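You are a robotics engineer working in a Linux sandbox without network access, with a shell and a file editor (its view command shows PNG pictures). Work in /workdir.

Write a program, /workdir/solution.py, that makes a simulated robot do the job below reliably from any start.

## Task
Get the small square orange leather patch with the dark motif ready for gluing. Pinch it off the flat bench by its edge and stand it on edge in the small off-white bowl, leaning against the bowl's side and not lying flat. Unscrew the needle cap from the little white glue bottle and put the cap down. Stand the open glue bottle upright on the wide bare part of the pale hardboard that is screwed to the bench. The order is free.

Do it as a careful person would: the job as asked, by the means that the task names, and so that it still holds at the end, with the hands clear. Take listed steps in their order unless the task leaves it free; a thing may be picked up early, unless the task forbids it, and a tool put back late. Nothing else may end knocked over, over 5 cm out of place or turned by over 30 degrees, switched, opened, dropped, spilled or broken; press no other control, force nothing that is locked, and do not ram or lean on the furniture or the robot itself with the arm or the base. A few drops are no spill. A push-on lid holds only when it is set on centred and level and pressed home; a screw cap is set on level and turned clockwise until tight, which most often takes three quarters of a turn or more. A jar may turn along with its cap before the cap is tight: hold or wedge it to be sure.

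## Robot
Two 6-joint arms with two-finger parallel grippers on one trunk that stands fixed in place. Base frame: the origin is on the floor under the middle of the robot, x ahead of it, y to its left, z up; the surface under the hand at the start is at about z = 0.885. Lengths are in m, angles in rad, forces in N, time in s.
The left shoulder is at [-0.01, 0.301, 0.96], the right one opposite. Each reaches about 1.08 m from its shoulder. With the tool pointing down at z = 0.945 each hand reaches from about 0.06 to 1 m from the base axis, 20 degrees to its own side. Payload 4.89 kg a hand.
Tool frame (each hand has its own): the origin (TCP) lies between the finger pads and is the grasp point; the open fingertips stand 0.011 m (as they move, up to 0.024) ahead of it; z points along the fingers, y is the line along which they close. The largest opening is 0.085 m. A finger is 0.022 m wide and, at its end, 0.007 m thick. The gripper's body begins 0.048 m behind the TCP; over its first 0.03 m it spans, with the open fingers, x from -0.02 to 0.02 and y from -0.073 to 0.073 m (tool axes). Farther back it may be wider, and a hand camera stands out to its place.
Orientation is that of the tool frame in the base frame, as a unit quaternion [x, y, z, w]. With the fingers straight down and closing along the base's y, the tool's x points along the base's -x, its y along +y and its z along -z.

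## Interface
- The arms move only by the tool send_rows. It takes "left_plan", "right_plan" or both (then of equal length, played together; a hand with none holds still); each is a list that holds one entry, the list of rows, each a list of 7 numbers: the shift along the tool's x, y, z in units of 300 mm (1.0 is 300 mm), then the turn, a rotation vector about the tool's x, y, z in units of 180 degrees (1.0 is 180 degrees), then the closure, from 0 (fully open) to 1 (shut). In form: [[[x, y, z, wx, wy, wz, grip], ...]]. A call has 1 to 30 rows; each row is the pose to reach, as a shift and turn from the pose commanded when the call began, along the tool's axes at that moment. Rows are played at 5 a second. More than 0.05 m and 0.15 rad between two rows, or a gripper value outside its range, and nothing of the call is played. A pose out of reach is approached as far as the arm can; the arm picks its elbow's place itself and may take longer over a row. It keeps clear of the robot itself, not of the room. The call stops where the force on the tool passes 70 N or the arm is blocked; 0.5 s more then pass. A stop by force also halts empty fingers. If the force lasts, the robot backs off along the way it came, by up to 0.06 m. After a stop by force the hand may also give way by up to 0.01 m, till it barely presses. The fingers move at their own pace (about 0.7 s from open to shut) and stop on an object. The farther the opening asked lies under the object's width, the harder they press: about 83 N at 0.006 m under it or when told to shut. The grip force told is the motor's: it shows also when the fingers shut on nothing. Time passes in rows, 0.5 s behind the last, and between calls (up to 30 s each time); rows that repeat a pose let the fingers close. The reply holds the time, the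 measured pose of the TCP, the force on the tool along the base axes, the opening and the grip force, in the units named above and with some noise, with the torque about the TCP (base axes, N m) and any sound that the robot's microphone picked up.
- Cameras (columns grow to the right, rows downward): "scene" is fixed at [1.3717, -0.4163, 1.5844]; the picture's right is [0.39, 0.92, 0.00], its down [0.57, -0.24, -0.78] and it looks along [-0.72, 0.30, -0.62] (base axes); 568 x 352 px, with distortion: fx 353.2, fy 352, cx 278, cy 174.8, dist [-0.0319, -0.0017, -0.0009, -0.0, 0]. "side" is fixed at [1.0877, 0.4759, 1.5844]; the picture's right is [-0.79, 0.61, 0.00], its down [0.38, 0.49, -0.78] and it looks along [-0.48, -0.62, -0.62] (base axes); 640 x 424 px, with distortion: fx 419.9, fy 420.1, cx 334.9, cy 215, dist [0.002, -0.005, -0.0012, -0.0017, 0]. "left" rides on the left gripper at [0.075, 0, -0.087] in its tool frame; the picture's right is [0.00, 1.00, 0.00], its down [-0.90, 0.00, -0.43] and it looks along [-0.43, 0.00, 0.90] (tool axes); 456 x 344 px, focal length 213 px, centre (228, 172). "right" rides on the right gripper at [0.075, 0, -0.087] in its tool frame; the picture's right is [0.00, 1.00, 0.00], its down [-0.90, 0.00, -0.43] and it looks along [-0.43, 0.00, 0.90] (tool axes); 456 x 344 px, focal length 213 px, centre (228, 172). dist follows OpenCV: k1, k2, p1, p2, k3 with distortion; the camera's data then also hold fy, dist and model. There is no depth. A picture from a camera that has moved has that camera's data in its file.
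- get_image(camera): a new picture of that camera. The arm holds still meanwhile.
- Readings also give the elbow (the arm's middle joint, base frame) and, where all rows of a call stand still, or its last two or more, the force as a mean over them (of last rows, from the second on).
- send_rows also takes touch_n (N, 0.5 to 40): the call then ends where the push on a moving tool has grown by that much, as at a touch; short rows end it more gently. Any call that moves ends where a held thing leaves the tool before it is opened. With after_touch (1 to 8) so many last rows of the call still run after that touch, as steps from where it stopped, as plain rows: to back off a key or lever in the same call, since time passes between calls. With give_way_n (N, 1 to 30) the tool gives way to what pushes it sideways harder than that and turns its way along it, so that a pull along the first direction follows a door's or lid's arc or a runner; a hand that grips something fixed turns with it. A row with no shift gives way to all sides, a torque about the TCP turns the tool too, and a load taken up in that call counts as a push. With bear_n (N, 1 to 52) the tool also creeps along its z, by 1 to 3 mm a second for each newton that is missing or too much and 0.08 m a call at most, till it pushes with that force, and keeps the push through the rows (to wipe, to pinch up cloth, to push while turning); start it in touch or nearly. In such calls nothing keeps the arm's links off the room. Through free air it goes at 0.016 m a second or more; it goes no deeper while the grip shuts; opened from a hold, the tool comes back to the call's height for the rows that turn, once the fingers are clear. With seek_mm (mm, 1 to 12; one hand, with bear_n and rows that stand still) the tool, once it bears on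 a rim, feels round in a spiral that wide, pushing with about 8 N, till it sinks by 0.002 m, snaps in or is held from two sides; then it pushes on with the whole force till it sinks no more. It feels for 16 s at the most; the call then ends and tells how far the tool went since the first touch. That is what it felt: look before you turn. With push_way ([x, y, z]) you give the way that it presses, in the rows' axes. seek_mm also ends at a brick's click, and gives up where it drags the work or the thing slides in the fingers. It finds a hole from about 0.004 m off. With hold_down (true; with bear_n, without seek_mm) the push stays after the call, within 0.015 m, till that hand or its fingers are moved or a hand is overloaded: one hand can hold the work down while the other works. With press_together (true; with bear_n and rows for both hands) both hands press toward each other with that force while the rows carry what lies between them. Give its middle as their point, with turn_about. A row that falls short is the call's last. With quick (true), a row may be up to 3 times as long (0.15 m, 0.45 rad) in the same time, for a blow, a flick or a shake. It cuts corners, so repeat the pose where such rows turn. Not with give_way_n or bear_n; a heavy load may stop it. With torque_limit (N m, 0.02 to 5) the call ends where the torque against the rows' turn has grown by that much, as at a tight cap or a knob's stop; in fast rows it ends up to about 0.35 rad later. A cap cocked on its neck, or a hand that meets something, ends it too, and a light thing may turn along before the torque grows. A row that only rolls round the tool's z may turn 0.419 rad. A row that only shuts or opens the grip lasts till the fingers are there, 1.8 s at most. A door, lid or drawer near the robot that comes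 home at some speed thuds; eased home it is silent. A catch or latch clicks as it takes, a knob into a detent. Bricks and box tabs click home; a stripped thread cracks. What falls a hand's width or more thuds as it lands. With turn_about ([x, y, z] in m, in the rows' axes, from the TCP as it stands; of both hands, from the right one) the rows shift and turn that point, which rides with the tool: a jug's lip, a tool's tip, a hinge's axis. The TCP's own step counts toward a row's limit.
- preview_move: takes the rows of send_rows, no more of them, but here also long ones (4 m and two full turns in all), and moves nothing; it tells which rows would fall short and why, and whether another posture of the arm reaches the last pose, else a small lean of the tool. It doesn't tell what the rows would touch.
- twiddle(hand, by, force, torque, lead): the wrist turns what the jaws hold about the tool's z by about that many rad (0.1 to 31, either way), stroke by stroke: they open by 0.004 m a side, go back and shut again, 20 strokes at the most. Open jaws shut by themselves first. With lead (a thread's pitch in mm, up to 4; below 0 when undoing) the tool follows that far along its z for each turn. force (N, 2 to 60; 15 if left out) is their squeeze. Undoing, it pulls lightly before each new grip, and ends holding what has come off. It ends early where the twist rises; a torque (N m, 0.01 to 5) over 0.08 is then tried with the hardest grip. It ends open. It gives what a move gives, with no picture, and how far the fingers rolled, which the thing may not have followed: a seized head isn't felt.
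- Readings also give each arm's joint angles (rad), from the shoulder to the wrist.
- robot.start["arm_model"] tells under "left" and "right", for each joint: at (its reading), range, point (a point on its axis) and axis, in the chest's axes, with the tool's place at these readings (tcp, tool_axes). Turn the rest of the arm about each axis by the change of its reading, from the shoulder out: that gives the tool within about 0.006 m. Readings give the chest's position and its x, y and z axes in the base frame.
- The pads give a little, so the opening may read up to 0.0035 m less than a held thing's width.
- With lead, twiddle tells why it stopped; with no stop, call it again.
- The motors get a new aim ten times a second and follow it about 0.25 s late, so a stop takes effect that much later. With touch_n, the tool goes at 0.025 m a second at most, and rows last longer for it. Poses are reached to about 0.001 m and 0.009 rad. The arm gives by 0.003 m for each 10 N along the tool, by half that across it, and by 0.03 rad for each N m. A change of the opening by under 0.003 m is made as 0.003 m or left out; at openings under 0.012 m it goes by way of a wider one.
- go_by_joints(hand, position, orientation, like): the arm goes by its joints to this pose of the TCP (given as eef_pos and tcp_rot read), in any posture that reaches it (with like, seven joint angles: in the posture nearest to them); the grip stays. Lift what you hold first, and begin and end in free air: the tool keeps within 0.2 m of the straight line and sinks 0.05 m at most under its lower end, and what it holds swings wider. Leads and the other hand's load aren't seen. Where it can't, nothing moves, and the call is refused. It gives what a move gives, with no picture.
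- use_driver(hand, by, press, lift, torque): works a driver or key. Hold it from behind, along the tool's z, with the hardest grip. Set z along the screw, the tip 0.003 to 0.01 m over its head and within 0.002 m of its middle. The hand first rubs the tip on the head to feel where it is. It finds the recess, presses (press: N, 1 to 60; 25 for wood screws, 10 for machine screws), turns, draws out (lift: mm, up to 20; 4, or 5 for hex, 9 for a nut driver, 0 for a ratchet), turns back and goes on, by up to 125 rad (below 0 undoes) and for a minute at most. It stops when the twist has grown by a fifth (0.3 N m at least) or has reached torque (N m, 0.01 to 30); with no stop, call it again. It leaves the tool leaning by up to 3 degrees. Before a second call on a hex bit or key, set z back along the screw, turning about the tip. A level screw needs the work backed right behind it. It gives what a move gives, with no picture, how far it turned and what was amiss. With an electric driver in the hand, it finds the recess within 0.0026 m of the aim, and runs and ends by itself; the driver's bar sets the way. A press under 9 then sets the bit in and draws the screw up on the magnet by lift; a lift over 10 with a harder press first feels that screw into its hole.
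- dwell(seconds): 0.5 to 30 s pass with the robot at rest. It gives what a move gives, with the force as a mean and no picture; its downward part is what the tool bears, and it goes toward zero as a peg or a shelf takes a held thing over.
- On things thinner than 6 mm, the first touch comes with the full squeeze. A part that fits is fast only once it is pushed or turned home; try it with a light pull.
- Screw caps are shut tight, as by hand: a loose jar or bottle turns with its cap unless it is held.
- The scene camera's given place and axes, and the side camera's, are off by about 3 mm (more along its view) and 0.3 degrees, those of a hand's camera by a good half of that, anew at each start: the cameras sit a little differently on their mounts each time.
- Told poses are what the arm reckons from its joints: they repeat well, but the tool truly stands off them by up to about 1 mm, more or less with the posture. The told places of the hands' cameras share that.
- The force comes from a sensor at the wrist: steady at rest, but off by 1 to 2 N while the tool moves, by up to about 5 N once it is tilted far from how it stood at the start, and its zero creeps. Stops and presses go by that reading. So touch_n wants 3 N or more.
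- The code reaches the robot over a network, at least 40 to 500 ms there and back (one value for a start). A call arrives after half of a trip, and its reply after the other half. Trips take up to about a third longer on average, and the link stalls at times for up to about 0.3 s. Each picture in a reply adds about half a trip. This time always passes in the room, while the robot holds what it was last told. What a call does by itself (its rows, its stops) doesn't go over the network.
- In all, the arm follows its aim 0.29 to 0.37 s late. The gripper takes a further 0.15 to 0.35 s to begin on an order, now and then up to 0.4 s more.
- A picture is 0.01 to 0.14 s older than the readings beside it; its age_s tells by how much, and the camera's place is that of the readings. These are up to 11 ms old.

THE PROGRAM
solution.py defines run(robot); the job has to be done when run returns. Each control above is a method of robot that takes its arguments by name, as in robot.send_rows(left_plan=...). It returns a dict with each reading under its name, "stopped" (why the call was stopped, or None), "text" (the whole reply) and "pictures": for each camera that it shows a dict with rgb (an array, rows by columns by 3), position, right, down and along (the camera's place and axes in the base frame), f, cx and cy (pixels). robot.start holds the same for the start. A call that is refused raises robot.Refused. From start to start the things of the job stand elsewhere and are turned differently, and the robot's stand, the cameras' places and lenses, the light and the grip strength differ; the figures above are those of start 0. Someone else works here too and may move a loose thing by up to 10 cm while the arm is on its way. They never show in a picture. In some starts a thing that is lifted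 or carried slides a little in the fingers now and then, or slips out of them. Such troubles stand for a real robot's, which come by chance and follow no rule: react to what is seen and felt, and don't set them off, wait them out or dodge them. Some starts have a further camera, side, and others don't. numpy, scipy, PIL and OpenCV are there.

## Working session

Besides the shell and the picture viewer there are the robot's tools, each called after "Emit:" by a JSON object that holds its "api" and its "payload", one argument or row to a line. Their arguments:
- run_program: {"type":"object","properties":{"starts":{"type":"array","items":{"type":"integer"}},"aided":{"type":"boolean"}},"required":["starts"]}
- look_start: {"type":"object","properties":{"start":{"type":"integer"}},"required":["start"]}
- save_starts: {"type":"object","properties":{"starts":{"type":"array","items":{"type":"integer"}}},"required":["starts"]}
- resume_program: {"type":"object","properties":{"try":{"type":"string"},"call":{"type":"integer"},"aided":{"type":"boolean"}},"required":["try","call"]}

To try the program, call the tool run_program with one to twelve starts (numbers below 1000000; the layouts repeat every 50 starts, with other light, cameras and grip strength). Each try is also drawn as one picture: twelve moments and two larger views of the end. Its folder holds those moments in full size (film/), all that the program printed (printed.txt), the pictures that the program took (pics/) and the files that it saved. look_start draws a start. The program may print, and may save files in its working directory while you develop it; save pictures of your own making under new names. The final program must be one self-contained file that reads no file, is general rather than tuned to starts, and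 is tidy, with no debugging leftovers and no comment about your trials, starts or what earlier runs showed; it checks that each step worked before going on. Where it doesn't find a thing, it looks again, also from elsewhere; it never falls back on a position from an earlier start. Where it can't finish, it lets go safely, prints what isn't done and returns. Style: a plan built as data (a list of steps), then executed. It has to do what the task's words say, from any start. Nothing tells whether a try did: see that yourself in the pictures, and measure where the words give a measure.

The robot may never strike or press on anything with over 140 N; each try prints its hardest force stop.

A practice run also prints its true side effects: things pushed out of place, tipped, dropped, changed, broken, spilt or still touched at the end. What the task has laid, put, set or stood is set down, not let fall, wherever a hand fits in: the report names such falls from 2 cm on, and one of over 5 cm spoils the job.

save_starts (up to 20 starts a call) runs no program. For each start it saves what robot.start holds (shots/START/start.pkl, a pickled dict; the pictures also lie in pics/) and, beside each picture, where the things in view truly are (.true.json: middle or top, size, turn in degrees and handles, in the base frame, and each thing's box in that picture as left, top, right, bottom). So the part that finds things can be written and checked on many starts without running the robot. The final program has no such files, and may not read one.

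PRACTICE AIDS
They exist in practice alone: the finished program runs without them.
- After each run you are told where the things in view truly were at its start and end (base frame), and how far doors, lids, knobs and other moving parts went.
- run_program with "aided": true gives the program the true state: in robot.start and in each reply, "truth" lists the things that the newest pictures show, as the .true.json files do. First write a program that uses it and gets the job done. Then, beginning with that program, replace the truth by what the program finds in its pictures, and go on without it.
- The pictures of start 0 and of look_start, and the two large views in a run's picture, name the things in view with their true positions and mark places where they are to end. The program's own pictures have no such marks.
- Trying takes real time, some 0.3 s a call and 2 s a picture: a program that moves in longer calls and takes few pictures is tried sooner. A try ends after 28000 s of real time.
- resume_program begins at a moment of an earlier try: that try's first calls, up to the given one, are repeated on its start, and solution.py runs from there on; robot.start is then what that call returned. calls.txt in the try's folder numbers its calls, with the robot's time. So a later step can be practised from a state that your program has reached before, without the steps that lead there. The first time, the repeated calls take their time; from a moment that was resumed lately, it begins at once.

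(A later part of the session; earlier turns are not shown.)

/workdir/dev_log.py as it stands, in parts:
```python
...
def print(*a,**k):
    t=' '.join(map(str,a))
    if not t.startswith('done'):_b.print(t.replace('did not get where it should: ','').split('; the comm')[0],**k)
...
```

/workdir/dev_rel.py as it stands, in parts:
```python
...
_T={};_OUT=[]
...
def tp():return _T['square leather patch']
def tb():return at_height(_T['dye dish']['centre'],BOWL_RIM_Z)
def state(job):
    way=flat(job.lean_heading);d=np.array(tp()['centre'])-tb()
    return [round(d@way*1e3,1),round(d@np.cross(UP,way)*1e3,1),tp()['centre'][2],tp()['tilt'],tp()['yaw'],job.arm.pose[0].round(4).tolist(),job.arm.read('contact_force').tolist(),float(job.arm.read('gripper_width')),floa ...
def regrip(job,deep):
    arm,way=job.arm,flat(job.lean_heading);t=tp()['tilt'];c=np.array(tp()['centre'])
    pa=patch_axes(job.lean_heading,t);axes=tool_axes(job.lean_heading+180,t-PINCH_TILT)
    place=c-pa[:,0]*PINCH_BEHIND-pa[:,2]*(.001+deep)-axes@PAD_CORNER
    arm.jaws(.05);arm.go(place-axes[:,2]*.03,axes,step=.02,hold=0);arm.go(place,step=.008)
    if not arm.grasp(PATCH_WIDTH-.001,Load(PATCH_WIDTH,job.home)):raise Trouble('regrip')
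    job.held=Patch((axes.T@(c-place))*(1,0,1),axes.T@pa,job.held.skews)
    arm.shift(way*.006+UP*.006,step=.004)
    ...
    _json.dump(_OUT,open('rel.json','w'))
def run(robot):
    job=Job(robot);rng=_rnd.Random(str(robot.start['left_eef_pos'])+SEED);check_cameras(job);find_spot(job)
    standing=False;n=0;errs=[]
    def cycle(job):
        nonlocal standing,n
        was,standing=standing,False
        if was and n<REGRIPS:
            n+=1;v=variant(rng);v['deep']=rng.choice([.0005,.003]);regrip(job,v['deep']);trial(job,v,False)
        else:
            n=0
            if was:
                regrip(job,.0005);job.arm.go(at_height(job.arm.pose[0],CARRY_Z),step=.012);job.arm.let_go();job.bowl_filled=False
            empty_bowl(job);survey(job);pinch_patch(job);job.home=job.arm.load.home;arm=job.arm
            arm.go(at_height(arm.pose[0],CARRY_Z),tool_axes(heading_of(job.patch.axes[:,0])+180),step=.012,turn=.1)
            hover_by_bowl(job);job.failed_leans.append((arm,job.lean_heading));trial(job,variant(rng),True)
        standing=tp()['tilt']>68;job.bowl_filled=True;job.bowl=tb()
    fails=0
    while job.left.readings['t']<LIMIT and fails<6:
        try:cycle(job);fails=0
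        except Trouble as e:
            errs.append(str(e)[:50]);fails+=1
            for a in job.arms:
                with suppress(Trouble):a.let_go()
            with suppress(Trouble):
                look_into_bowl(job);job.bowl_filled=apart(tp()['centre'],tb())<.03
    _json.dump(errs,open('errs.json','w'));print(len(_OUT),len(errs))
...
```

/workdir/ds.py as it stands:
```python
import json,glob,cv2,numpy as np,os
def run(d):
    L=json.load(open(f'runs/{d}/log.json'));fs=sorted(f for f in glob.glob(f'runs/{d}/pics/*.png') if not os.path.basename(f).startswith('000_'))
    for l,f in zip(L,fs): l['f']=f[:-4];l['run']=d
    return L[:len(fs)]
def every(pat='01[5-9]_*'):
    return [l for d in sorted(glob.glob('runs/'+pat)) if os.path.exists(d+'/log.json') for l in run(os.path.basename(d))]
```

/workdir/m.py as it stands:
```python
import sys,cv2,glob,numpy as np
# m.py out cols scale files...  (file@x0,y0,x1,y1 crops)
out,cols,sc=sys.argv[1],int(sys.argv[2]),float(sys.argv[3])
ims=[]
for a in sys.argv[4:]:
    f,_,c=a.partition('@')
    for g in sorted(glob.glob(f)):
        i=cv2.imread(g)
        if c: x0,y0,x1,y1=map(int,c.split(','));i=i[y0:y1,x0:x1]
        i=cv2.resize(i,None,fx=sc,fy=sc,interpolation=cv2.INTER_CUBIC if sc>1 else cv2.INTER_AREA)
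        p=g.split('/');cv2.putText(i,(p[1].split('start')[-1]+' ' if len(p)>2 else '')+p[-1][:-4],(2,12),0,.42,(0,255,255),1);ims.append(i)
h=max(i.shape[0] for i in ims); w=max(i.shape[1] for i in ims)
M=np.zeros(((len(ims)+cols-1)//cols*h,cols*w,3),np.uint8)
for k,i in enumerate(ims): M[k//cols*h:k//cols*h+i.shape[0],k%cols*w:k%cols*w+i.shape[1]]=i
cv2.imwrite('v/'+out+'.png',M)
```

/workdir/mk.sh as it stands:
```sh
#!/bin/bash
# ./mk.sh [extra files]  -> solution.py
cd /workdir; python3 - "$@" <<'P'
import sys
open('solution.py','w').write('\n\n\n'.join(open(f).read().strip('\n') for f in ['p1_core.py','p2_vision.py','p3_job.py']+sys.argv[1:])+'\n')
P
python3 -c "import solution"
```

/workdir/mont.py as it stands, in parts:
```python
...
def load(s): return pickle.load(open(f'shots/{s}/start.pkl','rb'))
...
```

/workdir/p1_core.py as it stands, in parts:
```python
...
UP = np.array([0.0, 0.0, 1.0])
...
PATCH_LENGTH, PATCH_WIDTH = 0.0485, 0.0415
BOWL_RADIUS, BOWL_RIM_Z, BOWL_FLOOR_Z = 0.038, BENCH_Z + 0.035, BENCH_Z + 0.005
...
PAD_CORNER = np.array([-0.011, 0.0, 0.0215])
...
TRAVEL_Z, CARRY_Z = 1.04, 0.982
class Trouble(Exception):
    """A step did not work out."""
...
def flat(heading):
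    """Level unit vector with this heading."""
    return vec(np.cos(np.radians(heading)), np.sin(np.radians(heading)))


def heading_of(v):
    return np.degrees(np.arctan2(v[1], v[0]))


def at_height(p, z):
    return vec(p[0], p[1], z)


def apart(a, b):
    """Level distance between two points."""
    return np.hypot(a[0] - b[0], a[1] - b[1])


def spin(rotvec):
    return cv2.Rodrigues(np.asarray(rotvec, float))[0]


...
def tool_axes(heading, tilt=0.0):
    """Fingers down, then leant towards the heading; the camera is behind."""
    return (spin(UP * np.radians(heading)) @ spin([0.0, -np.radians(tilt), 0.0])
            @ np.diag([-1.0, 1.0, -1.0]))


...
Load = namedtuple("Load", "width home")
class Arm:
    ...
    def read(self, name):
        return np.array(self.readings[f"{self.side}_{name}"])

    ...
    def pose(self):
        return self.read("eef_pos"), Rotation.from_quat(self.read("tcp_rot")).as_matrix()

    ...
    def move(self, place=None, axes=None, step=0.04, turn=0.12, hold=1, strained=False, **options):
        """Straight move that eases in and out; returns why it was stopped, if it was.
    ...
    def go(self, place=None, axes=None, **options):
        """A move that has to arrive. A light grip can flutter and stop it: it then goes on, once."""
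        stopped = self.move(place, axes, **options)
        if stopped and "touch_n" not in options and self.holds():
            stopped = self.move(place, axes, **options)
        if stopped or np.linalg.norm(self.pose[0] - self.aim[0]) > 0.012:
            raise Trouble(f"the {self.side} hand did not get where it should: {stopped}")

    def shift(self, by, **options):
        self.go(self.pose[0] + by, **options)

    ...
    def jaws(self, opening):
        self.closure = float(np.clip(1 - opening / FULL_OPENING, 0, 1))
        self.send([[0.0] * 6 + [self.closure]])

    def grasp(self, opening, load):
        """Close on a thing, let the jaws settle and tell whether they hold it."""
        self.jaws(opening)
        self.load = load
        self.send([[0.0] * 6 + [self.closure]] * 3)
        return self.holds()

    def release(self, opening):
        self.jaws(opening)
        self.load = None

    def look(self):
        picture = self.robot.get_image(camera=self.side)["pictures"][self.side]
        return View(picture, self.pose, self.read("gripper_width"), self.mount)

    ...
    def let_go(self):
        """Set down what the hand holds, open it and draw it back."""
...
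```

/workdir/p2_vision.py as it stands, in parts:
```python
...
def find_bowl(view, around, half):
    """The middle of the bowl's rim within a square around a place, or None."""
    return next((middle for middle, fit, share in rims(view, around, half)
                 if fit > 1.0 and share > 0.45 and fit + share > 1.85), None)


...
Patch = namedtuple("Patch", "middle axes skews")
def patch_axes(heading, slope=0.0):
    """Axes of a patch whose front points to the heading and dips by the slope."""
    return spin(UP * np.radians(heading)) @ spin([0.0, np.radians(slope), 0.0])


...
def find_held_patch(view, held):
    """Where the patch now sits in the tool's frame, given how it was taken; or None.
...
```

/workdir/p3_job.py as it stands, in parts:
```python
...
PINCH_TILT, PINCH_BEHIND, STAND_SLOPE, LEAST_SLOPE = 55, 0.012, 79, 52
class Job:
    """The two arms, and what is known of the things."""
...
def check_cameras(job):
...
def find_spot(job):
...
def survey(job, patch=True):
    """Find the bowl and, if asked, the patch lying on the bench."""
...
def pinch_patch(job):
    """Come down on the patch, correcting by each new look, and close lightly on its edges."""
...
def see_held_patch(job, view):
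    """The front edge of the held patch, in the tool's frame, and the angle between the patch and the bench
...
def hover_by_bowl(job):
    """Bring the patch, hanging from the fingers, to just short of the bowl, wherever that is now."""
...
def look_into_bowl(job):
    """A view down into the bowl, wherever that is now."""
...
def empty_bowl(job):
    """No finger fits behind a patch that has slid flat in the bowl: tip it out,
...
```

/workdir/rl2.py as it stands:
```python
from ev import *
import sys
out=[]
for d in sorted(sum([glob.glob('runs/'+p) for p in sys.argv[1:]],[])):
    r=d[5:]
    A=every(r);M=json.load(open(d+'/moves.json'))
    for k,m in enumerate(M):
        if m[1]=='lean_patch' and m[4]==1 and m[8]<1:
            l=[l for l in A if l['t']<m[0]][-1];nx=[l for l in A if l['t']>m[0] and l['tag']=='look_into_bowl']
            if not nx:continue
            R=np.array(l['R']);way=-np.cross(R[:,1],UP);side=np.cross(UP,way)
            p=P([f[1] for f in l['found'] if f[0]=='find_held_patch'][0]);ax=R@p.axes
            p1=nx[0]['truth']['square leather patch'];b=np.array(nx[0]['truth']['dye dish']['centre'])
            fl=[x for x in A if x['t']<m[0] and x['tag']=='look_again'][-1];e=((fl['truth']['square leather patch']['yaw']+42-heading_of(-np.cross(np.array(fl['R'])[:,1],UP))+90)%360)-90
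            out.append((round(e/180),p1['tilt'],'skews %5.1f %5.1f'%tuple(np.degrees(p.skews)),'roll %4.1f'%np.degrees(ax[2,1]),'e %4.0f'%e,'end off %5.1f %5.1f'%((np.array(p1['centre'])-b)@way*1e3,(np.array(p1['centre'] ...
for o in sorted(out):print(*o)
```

```bash
cd /workdir && sed -n 1,140p runs/035_start2/calls.txt | awk '{printf "%s:%s%s ", $1,$2,($4=="get_image"?"*":"")} END{print ""}'; ls runs/035_start2/pics | grep png | sed -n 1,60p | tr '\n' ' '; cat mt.py; cat ev.py
```

```text
1:3.3 2:5.0 3:8.1 4:8.5* 5:12.2 6:14.1 7:17.5 8:17.9* 9:21.6 10:24.5 11:24.8* 12:28.9 13:30.4 14:30.8* 15:34.9 16:35.2* 17:39.1 18:42.8 19:43.2* 20:45.0 21:48.8 22:51.3 23:51.6* 24:54.6 25:55.1* 26:56.8 27:59.8 28:61.2 29:61.6* 30:63.5 31:65.2 32:67.8 33:68.2* 34:72.3 35:75.7 36:76.1* 37:77.3* 38:79.9 39:82.5 40:85.4 41:86.9 42:91.3 43:91.7* 44:93.5 45:93.9* 46:96.9 47:97.4* 48:99.5 49:105.0 50:106.9 51:110.4 52:113.8 53:115.6 54:116.0* 55:120.9 56:122.6 57:124.3 58:126.9 59:130.0 60:135.9 61:138.0 62:139.7 63:145.6 64:146.8 65:151.3 66:153.4 67:156.7 68:158.4 69:161.8 70:165.6 71:165.9* 72:169.3 73:172.8 74:175.3 75:178.5 76:181.0 77:185.4 78:188.7 79:190.4 80:193.7 81:194.2* 82:198.6 83:199.2* 84:201.0 85:204.5 86:204.9* 87:207.2 88:210.5 89:213.1 90:216.4 91:218.8 92:223.0 93:226.3 94:228.0 95:231.2 96:231.6* 97:234.1 98:237.9 99:240.4 100:240.8* 101:243.7 102:244.1* 103:245.9 104:248.7 105:250.2 106:250.6* 107:252.6 108:254.2 109:257.0 110:257.4* 111:261.5 112:264.9 113:265.3* 114:266.5* 115:269.1 116:271.7 117:274.4 118:279.8 119:280.1* 120:282.3 121:282.7* 122:284.5 123:287.2 124:287.6* 125:290.0 126:291.7 127:295.4 128:299.1 129:300.7 130:301.1* 131:306.1 132:308.0 133:309.7 134:312.4 135:315.6 136:321.5 137:323.6 138:325.3 139:331.2 140:332.5 
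000_left.png 000_right.png 000_scene.png 000_side.png 005_right.png 010_left.png 014_right.png 018_right.png 021_right.png 025_left.png 030_left.png 033_left.png 038_left.png 043_left.png 047_left.png 048_left.png 057_left.png 059_left.png 062_left.png 071_right.png 094_right.png 106_right.png 109_right.png 112_right.png 124_right.png 129_right.png 131_right.png 135_right.png 140_right.png 144_right.png 145_right.png 151_right.png 153_right.png 156_right.png 163_right.png 183_right.png 187_right.png 189_right.png 194_right.png 198_right.png 201_right.png 202_right.png 210_right.png 212_right.png 214_right.png 221_right.png 240_right.png 244_right.png 246_right.png 250_right.png 255_right.png 258_right.png 259_right.png 264_right.png 267_right.png 269_right.png 275_right.png 294_right.png 298_right.png 300_right.png from ds import *
import subprocess,sys
# mt.py out cols scale pattern crop tag:side:n[:step] ...
out,cols,sc,pat,crop=sys.argv[1:6];L=every(pat);fs=[]
for a in sys.argv[6:]:
    tag,side,n,*st=a.split(':');st=int(st[0]) if st else 1
    fs+=[l['f']+'.png'+('@'+crop if crop!='-' else '') for l in L if l['tag']==tag and (not side or l['side']==side)][::st][:int(n)]
subprocess.run(['python3','m.py',out,cols,sc]+fs)
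import json,glob,cv2,numpy as np,sys,time
from ds import every
exec(open('p1_core.py').read());exec(open('p2_vision.py').read())
def pic(f):
    c=json.load(open(f+'.json'));c['rgb']=cv2.imread(f+'.png')[:,:,::-1].copy();return c
def view(l,mount=np.zeros(3)):
    v=View(pic(l['f']),(np.array(l['p']),np.array(l['R'])),l['w'],mount);v.f=l['f'];return v
def draw(v,outs,size=120,half=None,gamma=.7):
    i=cv2.imread(v.f+'.png');i=(255*(i/255.)**gamma).astype(np.uint8);px=np.concatenate([v.project(o).reshape(-1,2) for o in outs]);c=(px.min(0)+px.max(0))/2
    r=half or (px.max(0)-px.min(0)).max()*.62;s=size/2/r;M=np.array([[s,0,size/2-s*c[0]],[0,s,size/2-s*c[1]]])
    i=cv2.warpAffine(i,M,(size,size),flags=cv2.INTER_CUBIC)
    for o,col in zip(outs,((0,255,0),(255,0,255),(0,255,255))):
        for p in v.project(o).mean(-2):q=M@[*p,1];cv2.circle(i,(int(q[0]*16),int(q[1]*16)),12,col,-1,cv2.LINE_AA,4)
    return i
def sheet(ims,n,out='v/a.png'):
    h,w=ims[0].shape[:2];M=np.zeros(((len(ims)+n-1)//n*h,n*w,3),np.uint8)
    for k,i in enumerate(ims):M[k//n*h:k//n*h+h,k%n*w:k%n*w+w]=i
    cv2.imwrite(out,M)
np.set_printoptions(precision=1,suppress=True,linewidth=170)
import ds
SH=[];_snap=snap
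def snap(*a,**k):
    r=_snap(*a,**k);SH.append(r);return r
def P(a):return Patch(np.array(a[0]),np.array(a[1]),tuple(a[2]))
def V(l):return view(l,np.array(l['mount']))
def stat(name,rows,n=None):
    a=np.array(rows,float);f=lambda x:' '.join('%.2f'%y for y in x);print(name,len(rows),'/',n,'| mean',f(a.mean(0)),'| sd',f(a.std(0)),'| min',f(a.min(0)),'| max',f(a.max(0))) if len(rows) else print(name,'none of',n)
```

```bash
cd /workdir && python3 rl2.py '03[0-4]*' | cut -c1-150; cd runs/035_start2/pics; python3 ../../../m.py ../../../v/a.png 3 0.8 135_right.png 140_right.png 144_right.png 145_right.png 151_right.png 153_right.png; cat ../../../m.py | head -20
```

```text
import sys,cv2,glob,numpy as np
# m.py out cols scale files...  (file@x0,y0,x1,y1 crops)
out,cols,sc=sys.argv[1],int(sys.argv[2]),float(sys.argv[3])
ims=[]
for a in sys.argv[4:]:
    f,_,c=a.partition('@')
    for g in sorted(glob.glob(f)):
        i=cv2.imread(g)
        if c: x0,y0,x1,y1=map(int,c.split(','));i=i[y0:y1,x0:x1]
        i=cv2.resize(i,None,fx=sc,fy=sc,interpolation=cv2.INTER_CUBIC if sc>1 else cv2.INTER_AREA)
        p=g.split('/');cv2.putText(i,(p[1].split('start')[-1]+' ' if len(p)>2 else '')+p[-1][:-4],(2,12),0,.42,(0,255,255),1);ims.append(i)
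h=max(i.shape[0] for i in ims); w=max(i.shape[1] for i in ims)
M=np.zeros(((len(ims)+cols-1)//cols*h,cols*w,3),np.uint8)
for k,i in enumerate(ims): M[k//cols*h:k//cols*h+i.shape[0],k%cols*w:k%cols*w+i.shape[1]]=i
cv2.imwrite('v/'+out+'.png',M)Traceback (most recent call last):
  File "/workdir/rl2.py", line 6, in <module>
    A=every(r);M=json.load(open(d+'/moves.json'))
                           ~~~~^^^^^^^^^^^^^^^^^
FileNotFoundError: [Errno 2] No such file or directory: 'runs/031_start13/moves.json'
```

View /workdir/v/a.png

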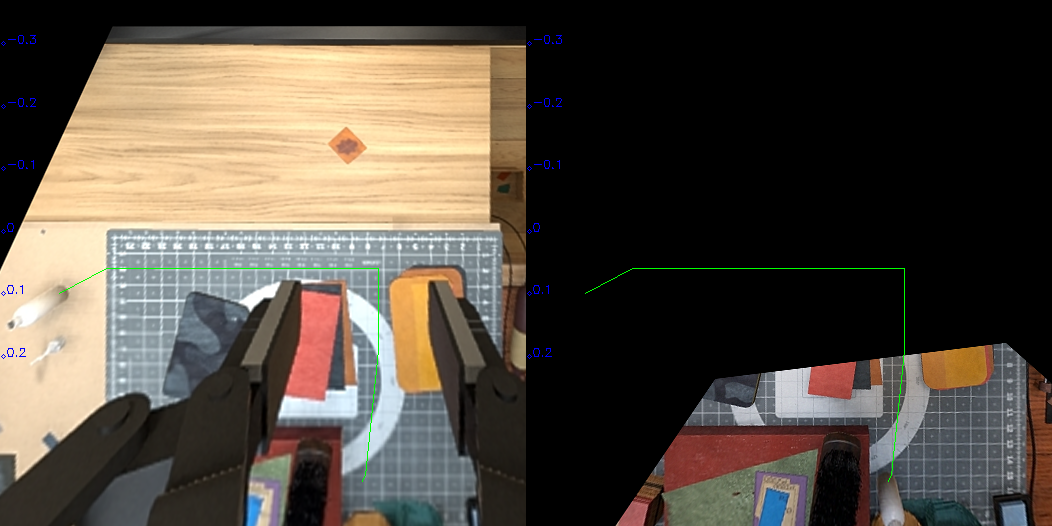

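```bash
cd /workdir && python3 rl2.py '030_*' '034_*' | cut -c1-150; d=runs/035_start2/pics; python3 m.py a 3 0.8 $d/135_right.png $d/140_right.png $d/144_right.png $d/145_right.png $d/151_right.png $d/153_right.png
```

```text
0 18 skews   2.0   0.1 roll -0.6 e   -0 end off  -0.5  -0.9 ftz [0.884, 0.912] 034_start19
0 23 skews   2.5   1.4 roll -0.9 e   -0 end off  -0.6  -0.8 ftz [0.88, 0.916] 034_start32
0 23 skews   2.9   1.5 roll  0.1 e    0 end off  -0.9  -0.5 ftz [0.88, 0.916] 034_start20
0 50 skews   2.2   0.6 roll -0.4 e    0 end off -16.1  -0.6 ftz [0.874, 0.943] 034_start20
0 72 skews   2.0   0.6 roll  0.1 e   -0 end off -23.8  -1.2 ftz [0.87, 0.954] 030_start8
0 74 skews   2.4   1.1 roll -0.3 e    0 end off -23.4   0.1 ftz [0.87, 0.955] 030_start9
0 74 skews   2.5   1.9 roll -1.1 e   -0 end off -23.8  -0.9 ftz [0.87, 0.955] 034_start20
0 75 skews   2.2   1.4 roll  0.2 e   -0 end off -23.8   0.9 ftz [0.87, 0.955] 030_start13
0 75 skews   2.3   1.8 roll -0.6 e    1 end off -24.3  -0.3 ftz [0.87, 0.955] 030_start14
0 76 skews   2.0   0.6 roll -1.0 e    1 end off -24.0  -1.4 ftz [0.87, 0.955] 030_start17
0 76 skews   2.1   0.9 roll -0.2 e   -0 end off -23.7  -1.0 ftz [0.87, 0.955] 030_start15
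0 77 skews   1.7   1.1 roll -0.2 e    0 end off -24.3  -0.2 ftz [0.87, 0.956] 034_start37
0 77 skews   2.7   1.6 roll -0.0 e   -0 end off -24.2  -0.7 ftz [0.87, 0.955] 034_start13
0 78 skews   2.0   1.0 roll -0.5 e   -0 end off -24.0  -1.2 ftz [0.87, 0.956] 030_start10
1 14 skews   0.8   3.4 roll -0.5 e  180 end off  -0.2  -1.0 ftz [0.888, 0.907] 030_start16
1 20 skews   0.1   2.9 roll -0.9 e  180 end off  -0.8  -1.2 ftz [0.882, 0.914] 034_start19
1 20 skews   0.7   2.4 roll  0.6 e  181 end off  -0.3  -0.9 ftz [0.882, 0.914] 030_start11
1 21 skews   0.9   2.5 roll -1.5 e  179 end off  -0.2  -1.0 ftz [0.881, 0.914] 030_start16
1 21 skews   1.0   2.6 roll -0.7 e  181 end off  -0.8  -1.2 ftz [0.881, 0.915] 034_start18
1 21 skews   1.2   3.1 roll -0.6 e  180 end off  -0.8  -1.2 ftz [0.881, 0.915] 034_start7
1 76 skews   0.5   1.9 roll -1.2 e  180 end off -24.2  -1.2 ftz [0.87, 0.955] 034_start19
1 77 skews   0.3   3.2 roll  0.9 e  181 end off -24.5  -0.8 ftz [0.87, 0.956] 030_start16
1 77 skews   1.4   1.9 roll  0.8 e  180 end off -24.7  -0.8 ftz [0.87, 0.956] 034_start11
1 78 skews   0.1   3.0 roll -0.7 e  181 end off -24.2  -1.2 ftz [0.87, 0.956] 030_start0
1 79 skews   1.4   1.0 roll -1.2 e  180 end off -23.8  -1.0 ftz [0.87, 0.956] 030_start5
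```

View /workdir/v/a.png

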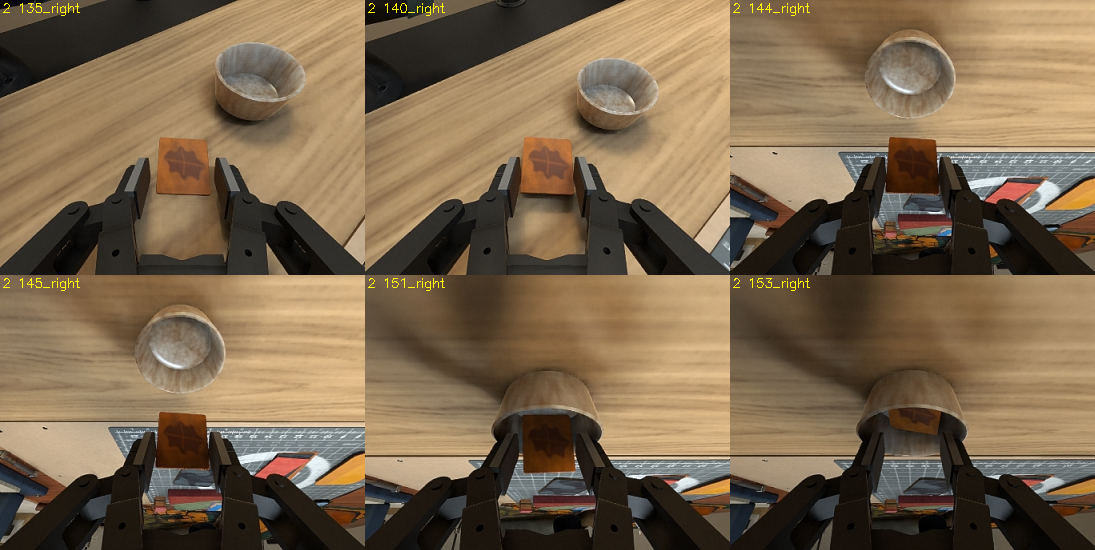

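```bash
cd /workdir && python3 - <<'P'
import json,numpy as np
for s in (1,2):
    for v in json.load(open(f'/workdir/runs/035_start{s}/rel.json')):
        way=np.array([np.cos(np.radians(v['heading'])),np.sin(np.radians(v['heading']))]);side=np.array([-way[1],way[0]])
        b0,b1=np.array(v['before'][9]),np.array(v['opened'][9]);p=np.array(v['before'][5])
        print(s,v['lean'],v['open'],v['floor'],'bowl moved %.1f %.1f'%((b1-b0)@way*1e3,(b1-b0)@side*1e3),'tcp %.1f %.1f %.1f'%((p[:2]-b0)@way*1e3,(p[:2]-b0)@side*1e3,(p[2]-.92)*1e3),v['after'][3])
P
d=runs/035_start1/pics; ls $d | grep png | tr '\n' ' '
```

```text
1 13 0.047 seat bowl moved 0.3 -0.9 tcp -9.3 -0.5 19.5 17
1 16 0.0436 up bowl moved 0.0 0.0 tcp -11.1 0.8 24.3 71
2 7 0.06 seat bowl moved 0.0 0.0 tcp -91.5 17.1 16.7 0
2 7 0.0436 seat bowl moved 0.0 0.0 tcp -2.2 -0.4 17.5 15
2 10 0.06 down bowl moved 0.0 0.0 tcp -6.8 0.3 20.3 18
2 7 0.047 touch bowl moved 0.0 0.0 tcp -3.3 -0.3 20.0 14
2 10 0.047 up bowl moved 0.0 0.0 tcp -7.4 0.4 22.2 78
2 10 0.06 down bowl moved -0.6 -0.8 tcp -6.4 -1.8 20.5 19
2 10 0.06 touch bowl moved 0.5 0.9 tcp -5.3 -0.0 21.2 23
2 13 0.06 up bowl moved -0.6 0.8 tcp -8.7 0.0 21.1 161
2 7 0.06 up bowl moved -1.0 -0.2 tcp -4.9 -0.4 15.8 18
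000_left.png 000_right.png 000_scene.png 000_side.png 005_right.png 010_left.png 014_right.png 018_left.png 023_right.png 026_right.png 031_right.png 033_right.png 038_right.png 044_right.png 051_right.png 055_right.png 061_left.png 063_left.png 069_left.png 074_left.png 078_left.png 079_left.png 086_left.png 089_left.png 091_left.png 100_right.png 120_right.png 124_left.png 127_right.png 130_right.png 133_left.png 137_right.png 140_left.png 143_left.png 151_right.png 169_right.png 173_left.png 179_right.png 181_right.png 185_right.png 189_right.png 193_right.png 194_right.png 200_right.png 202_right.png 206_right.png 215_right.png 222_right.png 226_right.png 233_right.png 237_right.png 244_right.png 248_right.png 255_right.png 259_right.png 266_right.png 270_right.png 
```

```bash
cd /workdir && d=runs/035_start1/pics; python3 m.py a 4 0.6 $d/026_right.png $d/033_right.png $d/038_right.png $d/044_right.png $d/120_right.png $d/151_right.png $d/200_right.png $d/206_right.png $d/215_right.png $d/222_right.png $d/226_right.png $d/233_right.png
```

```text
(no output)
```

View /workdir/v/a.png

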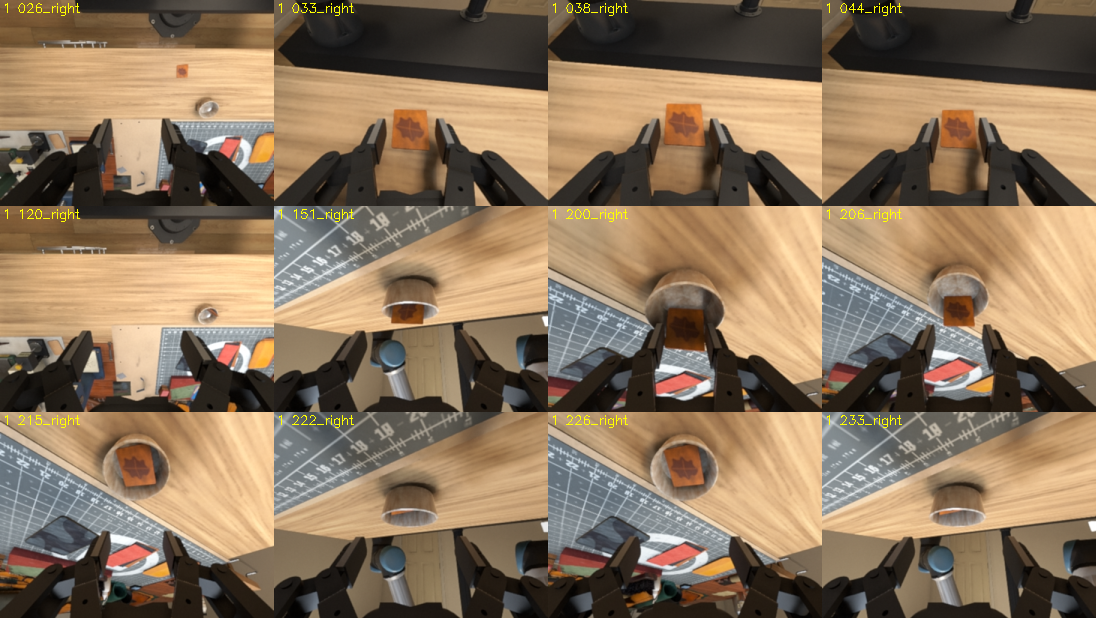

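```bash
cd /workdir
python3 - <<'P'
s=open('dev_rel.py').read()
a=s.index('def regrip');b=s.index('def run(')
s=s[:a]+'''def find_bowl(view,around,half):
    return tb() if 'dye dish' in _T and apart(tb(),around)<half*1.5 else None
def regrip(job,behind=.012):
    arm,way=job.arm,flat(job.lean_heading);t=tp()['tilt'];c=np.array(tp()['centre']);t=min(t,180-t)
    pa=patch_axes(job.lean_heading,t);axes=tool_axes(job.lean_heading+180,t-PINCH_TILT)
    place=c-pa[:,0]*behind-pa[:,2]*.0015-axes@PAD_CORNER
    arm.jaws(.047);arm.go(place-axes[:,2]*.02,axes,step=.02,hold=0);arm.go(place,step=.008)
    if not arm.grasp(PATCH_WIDTH-.001,Load(PATCH_WIDTH,job.home)):raise Trouble('regrip')
    job.held=Patch((axes.T@(c-place))*(1,0,1),axes.T@pa,job.held.skews)
    arm.shift(way*.006+UP*.006,step=.004)
def variant(rng):
    return dict(lean=rng.choice([10,13]),floor=rng.choice(['touch','up']),open=rng.choice([.0436,.0465]),roll=rng.choice([0,1]),behind=rng.choice([.012,.015]))
def trial(job,v,fresh):
    arm,way=job.arm,flat(job.lean_heading)
    view=arm.look();foot,slope=see_held_patch(job,view);bowl=tb();held=find_held_patch(view,job.held)
    axes=tool_axes(job.lean_heading+180,90-v['lean']-slope)
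    if v['roll']:axes=patch_axes(job.lean_heading,90-v['lean'])@spin(UP*held.skews[0])@held.axes.T
    side=np.cross(UP,way);top=axes@(-held.axes[:,0]*.03)@side
    P=lambda back,z:at_height(bowl,z)-way*back-axes@foot-side*top/2
    hover=BOWL_FLOOR_Z+.002
    if fresh:
        arm.go(P(.010,BOWL_RIM_Z+.01),axes,step=.015,turn=.1,hold=0);arm.look()
        if apart(tb(),bowl)>.003:raise Trouble('bowl moved')
    arm.go(P(.012,hover),axes,step=.008,hold=0)
    back=min(.0193,.0255-.030*np.tan(np.radians(v['lean'])))+.002
    arm.go(P(back,hover),step=.002)
    v['touched']=bool(arm.move(P(back,hover-.006),step=.0006,hold=0,strained=True,touch_n=2.5))
    v['ztouch']=float((arm.pose[0]+axes@foot)[2]);v['ftouch']=arm.read('contact_force').tolist()
    if v['floor']=='up':arm.move(arm.pose[0]+UP*.001)
    arm.look();v['before']=state(job)
    arm.release(v['open']);arm.look();v['opened']=state(job)
    arm.shift(-axes[:,2]*.03,step=.005,hold=0);arm.look();v['after']=state(job)
    v.update(fresh=fresh,side=arm.side,heading=job.lean_heading,yaw=_T['dye dish']['yaw'],skews=list(job.held.skews),t=arm.readings['t'],slope=slope,reach=float(np.linalg.norm(foot-PAD_CORNER)),top=top);_OUT.append(v)
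    _json.dump(_OUT,open('rel.json','w'))
def run(robot):
    job=Job(robot);rng=_rnd.Random(str(robot.start['left_eef_pos'])+SEED);check_cameras(job);find_spot(job)
    standing=False;n=0;errs=[]
    def cycle(job):
        global PINCH_BEHIND
        nonlocal standing,n
        was,standing=standing,False;v=variant(rng)
        if was and n<REGRIPS:
            n+=1;regrip(job,v['behind']);trial(job,v,False)
        else:
            n=0;PINCH_BEHIND=v['behind']
            if was:
                regrip(job);job.arm.go(at_height(job.arm.pose[0],CARRY_Z),step=.012);job.arm.let_go();job.bowl_filled=False
            empty_bowl(job);survey(job);pinch_patch(job);job.home=job.arm.load.home;arm=job.arm
            arm.go(at_height(arm.pose[0],CARRY_Z),tool_axes(heading_of(job.patch.axes[:,0])+180),step=.012,turn=.1)
            hover_by_bowl(job);job.failed_leans.append((arm,job.lean_heading));trial(job,v,True)
        standing=68<tp()['tilt']<112;job.bowl_filled=True;job.bowl=tb()
    fails=0
    while job.left.readings['t']<LIMIT and fails<4:
        try:cycle(job);fails=0
        except Trouble as e:
            errs.append([round(job.left.readings['t']),PINCH_BEHIND,str(e)[:50]]);fails+=1;_json.dump(errs,open('errs.json','w'))
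            for a in job.arms:
                with suppress(Trouble):a.let_go()
            job.bowl=tb()
            with suppress(Trouble):look_into_bowl(job)
            job.bowl=tb();job.bowl_filled=apart(tp()['centre'],tb())<.03
            if _T['dye dish']['centre'][2]>.91:break
    print(len(_OUT),len(errs))
SEED,LIMIT,REGRIPS='a',1300,5
'''
open('dev_rel.py','w').write(s)
P
./mk.sh dev_rel.py
cat > rs.py <<'P'
import json,glob,sys,numpy as np,collections as C
A=[]
for pat in sys.argv[1].split(','):
  for f in sorted(glob.glob(f'runs/{pat}/rel.json')):
    for v in json.load(open(f)):
        v['start']=f.split('/')[1];t=v['after'][3];v['tilt']=min(t,180-t);v['ok']=v['tilt']>65;A.append(v)
print(len(A),sum(v['ok'] for v in A))
for k in sys.argv[2:]:
    g=C.defaultdict(list)
    for v in A:g[tuple(v.get(x) for x in k.split('+'))].append(v['ok'])
    print(k,' | '.join('%s %d/%d'%(','.join(map(str,x)),sum(y),len(y)) for x,y in sorted(g.items(),key=str)))
P
```

```text
(no output)
```

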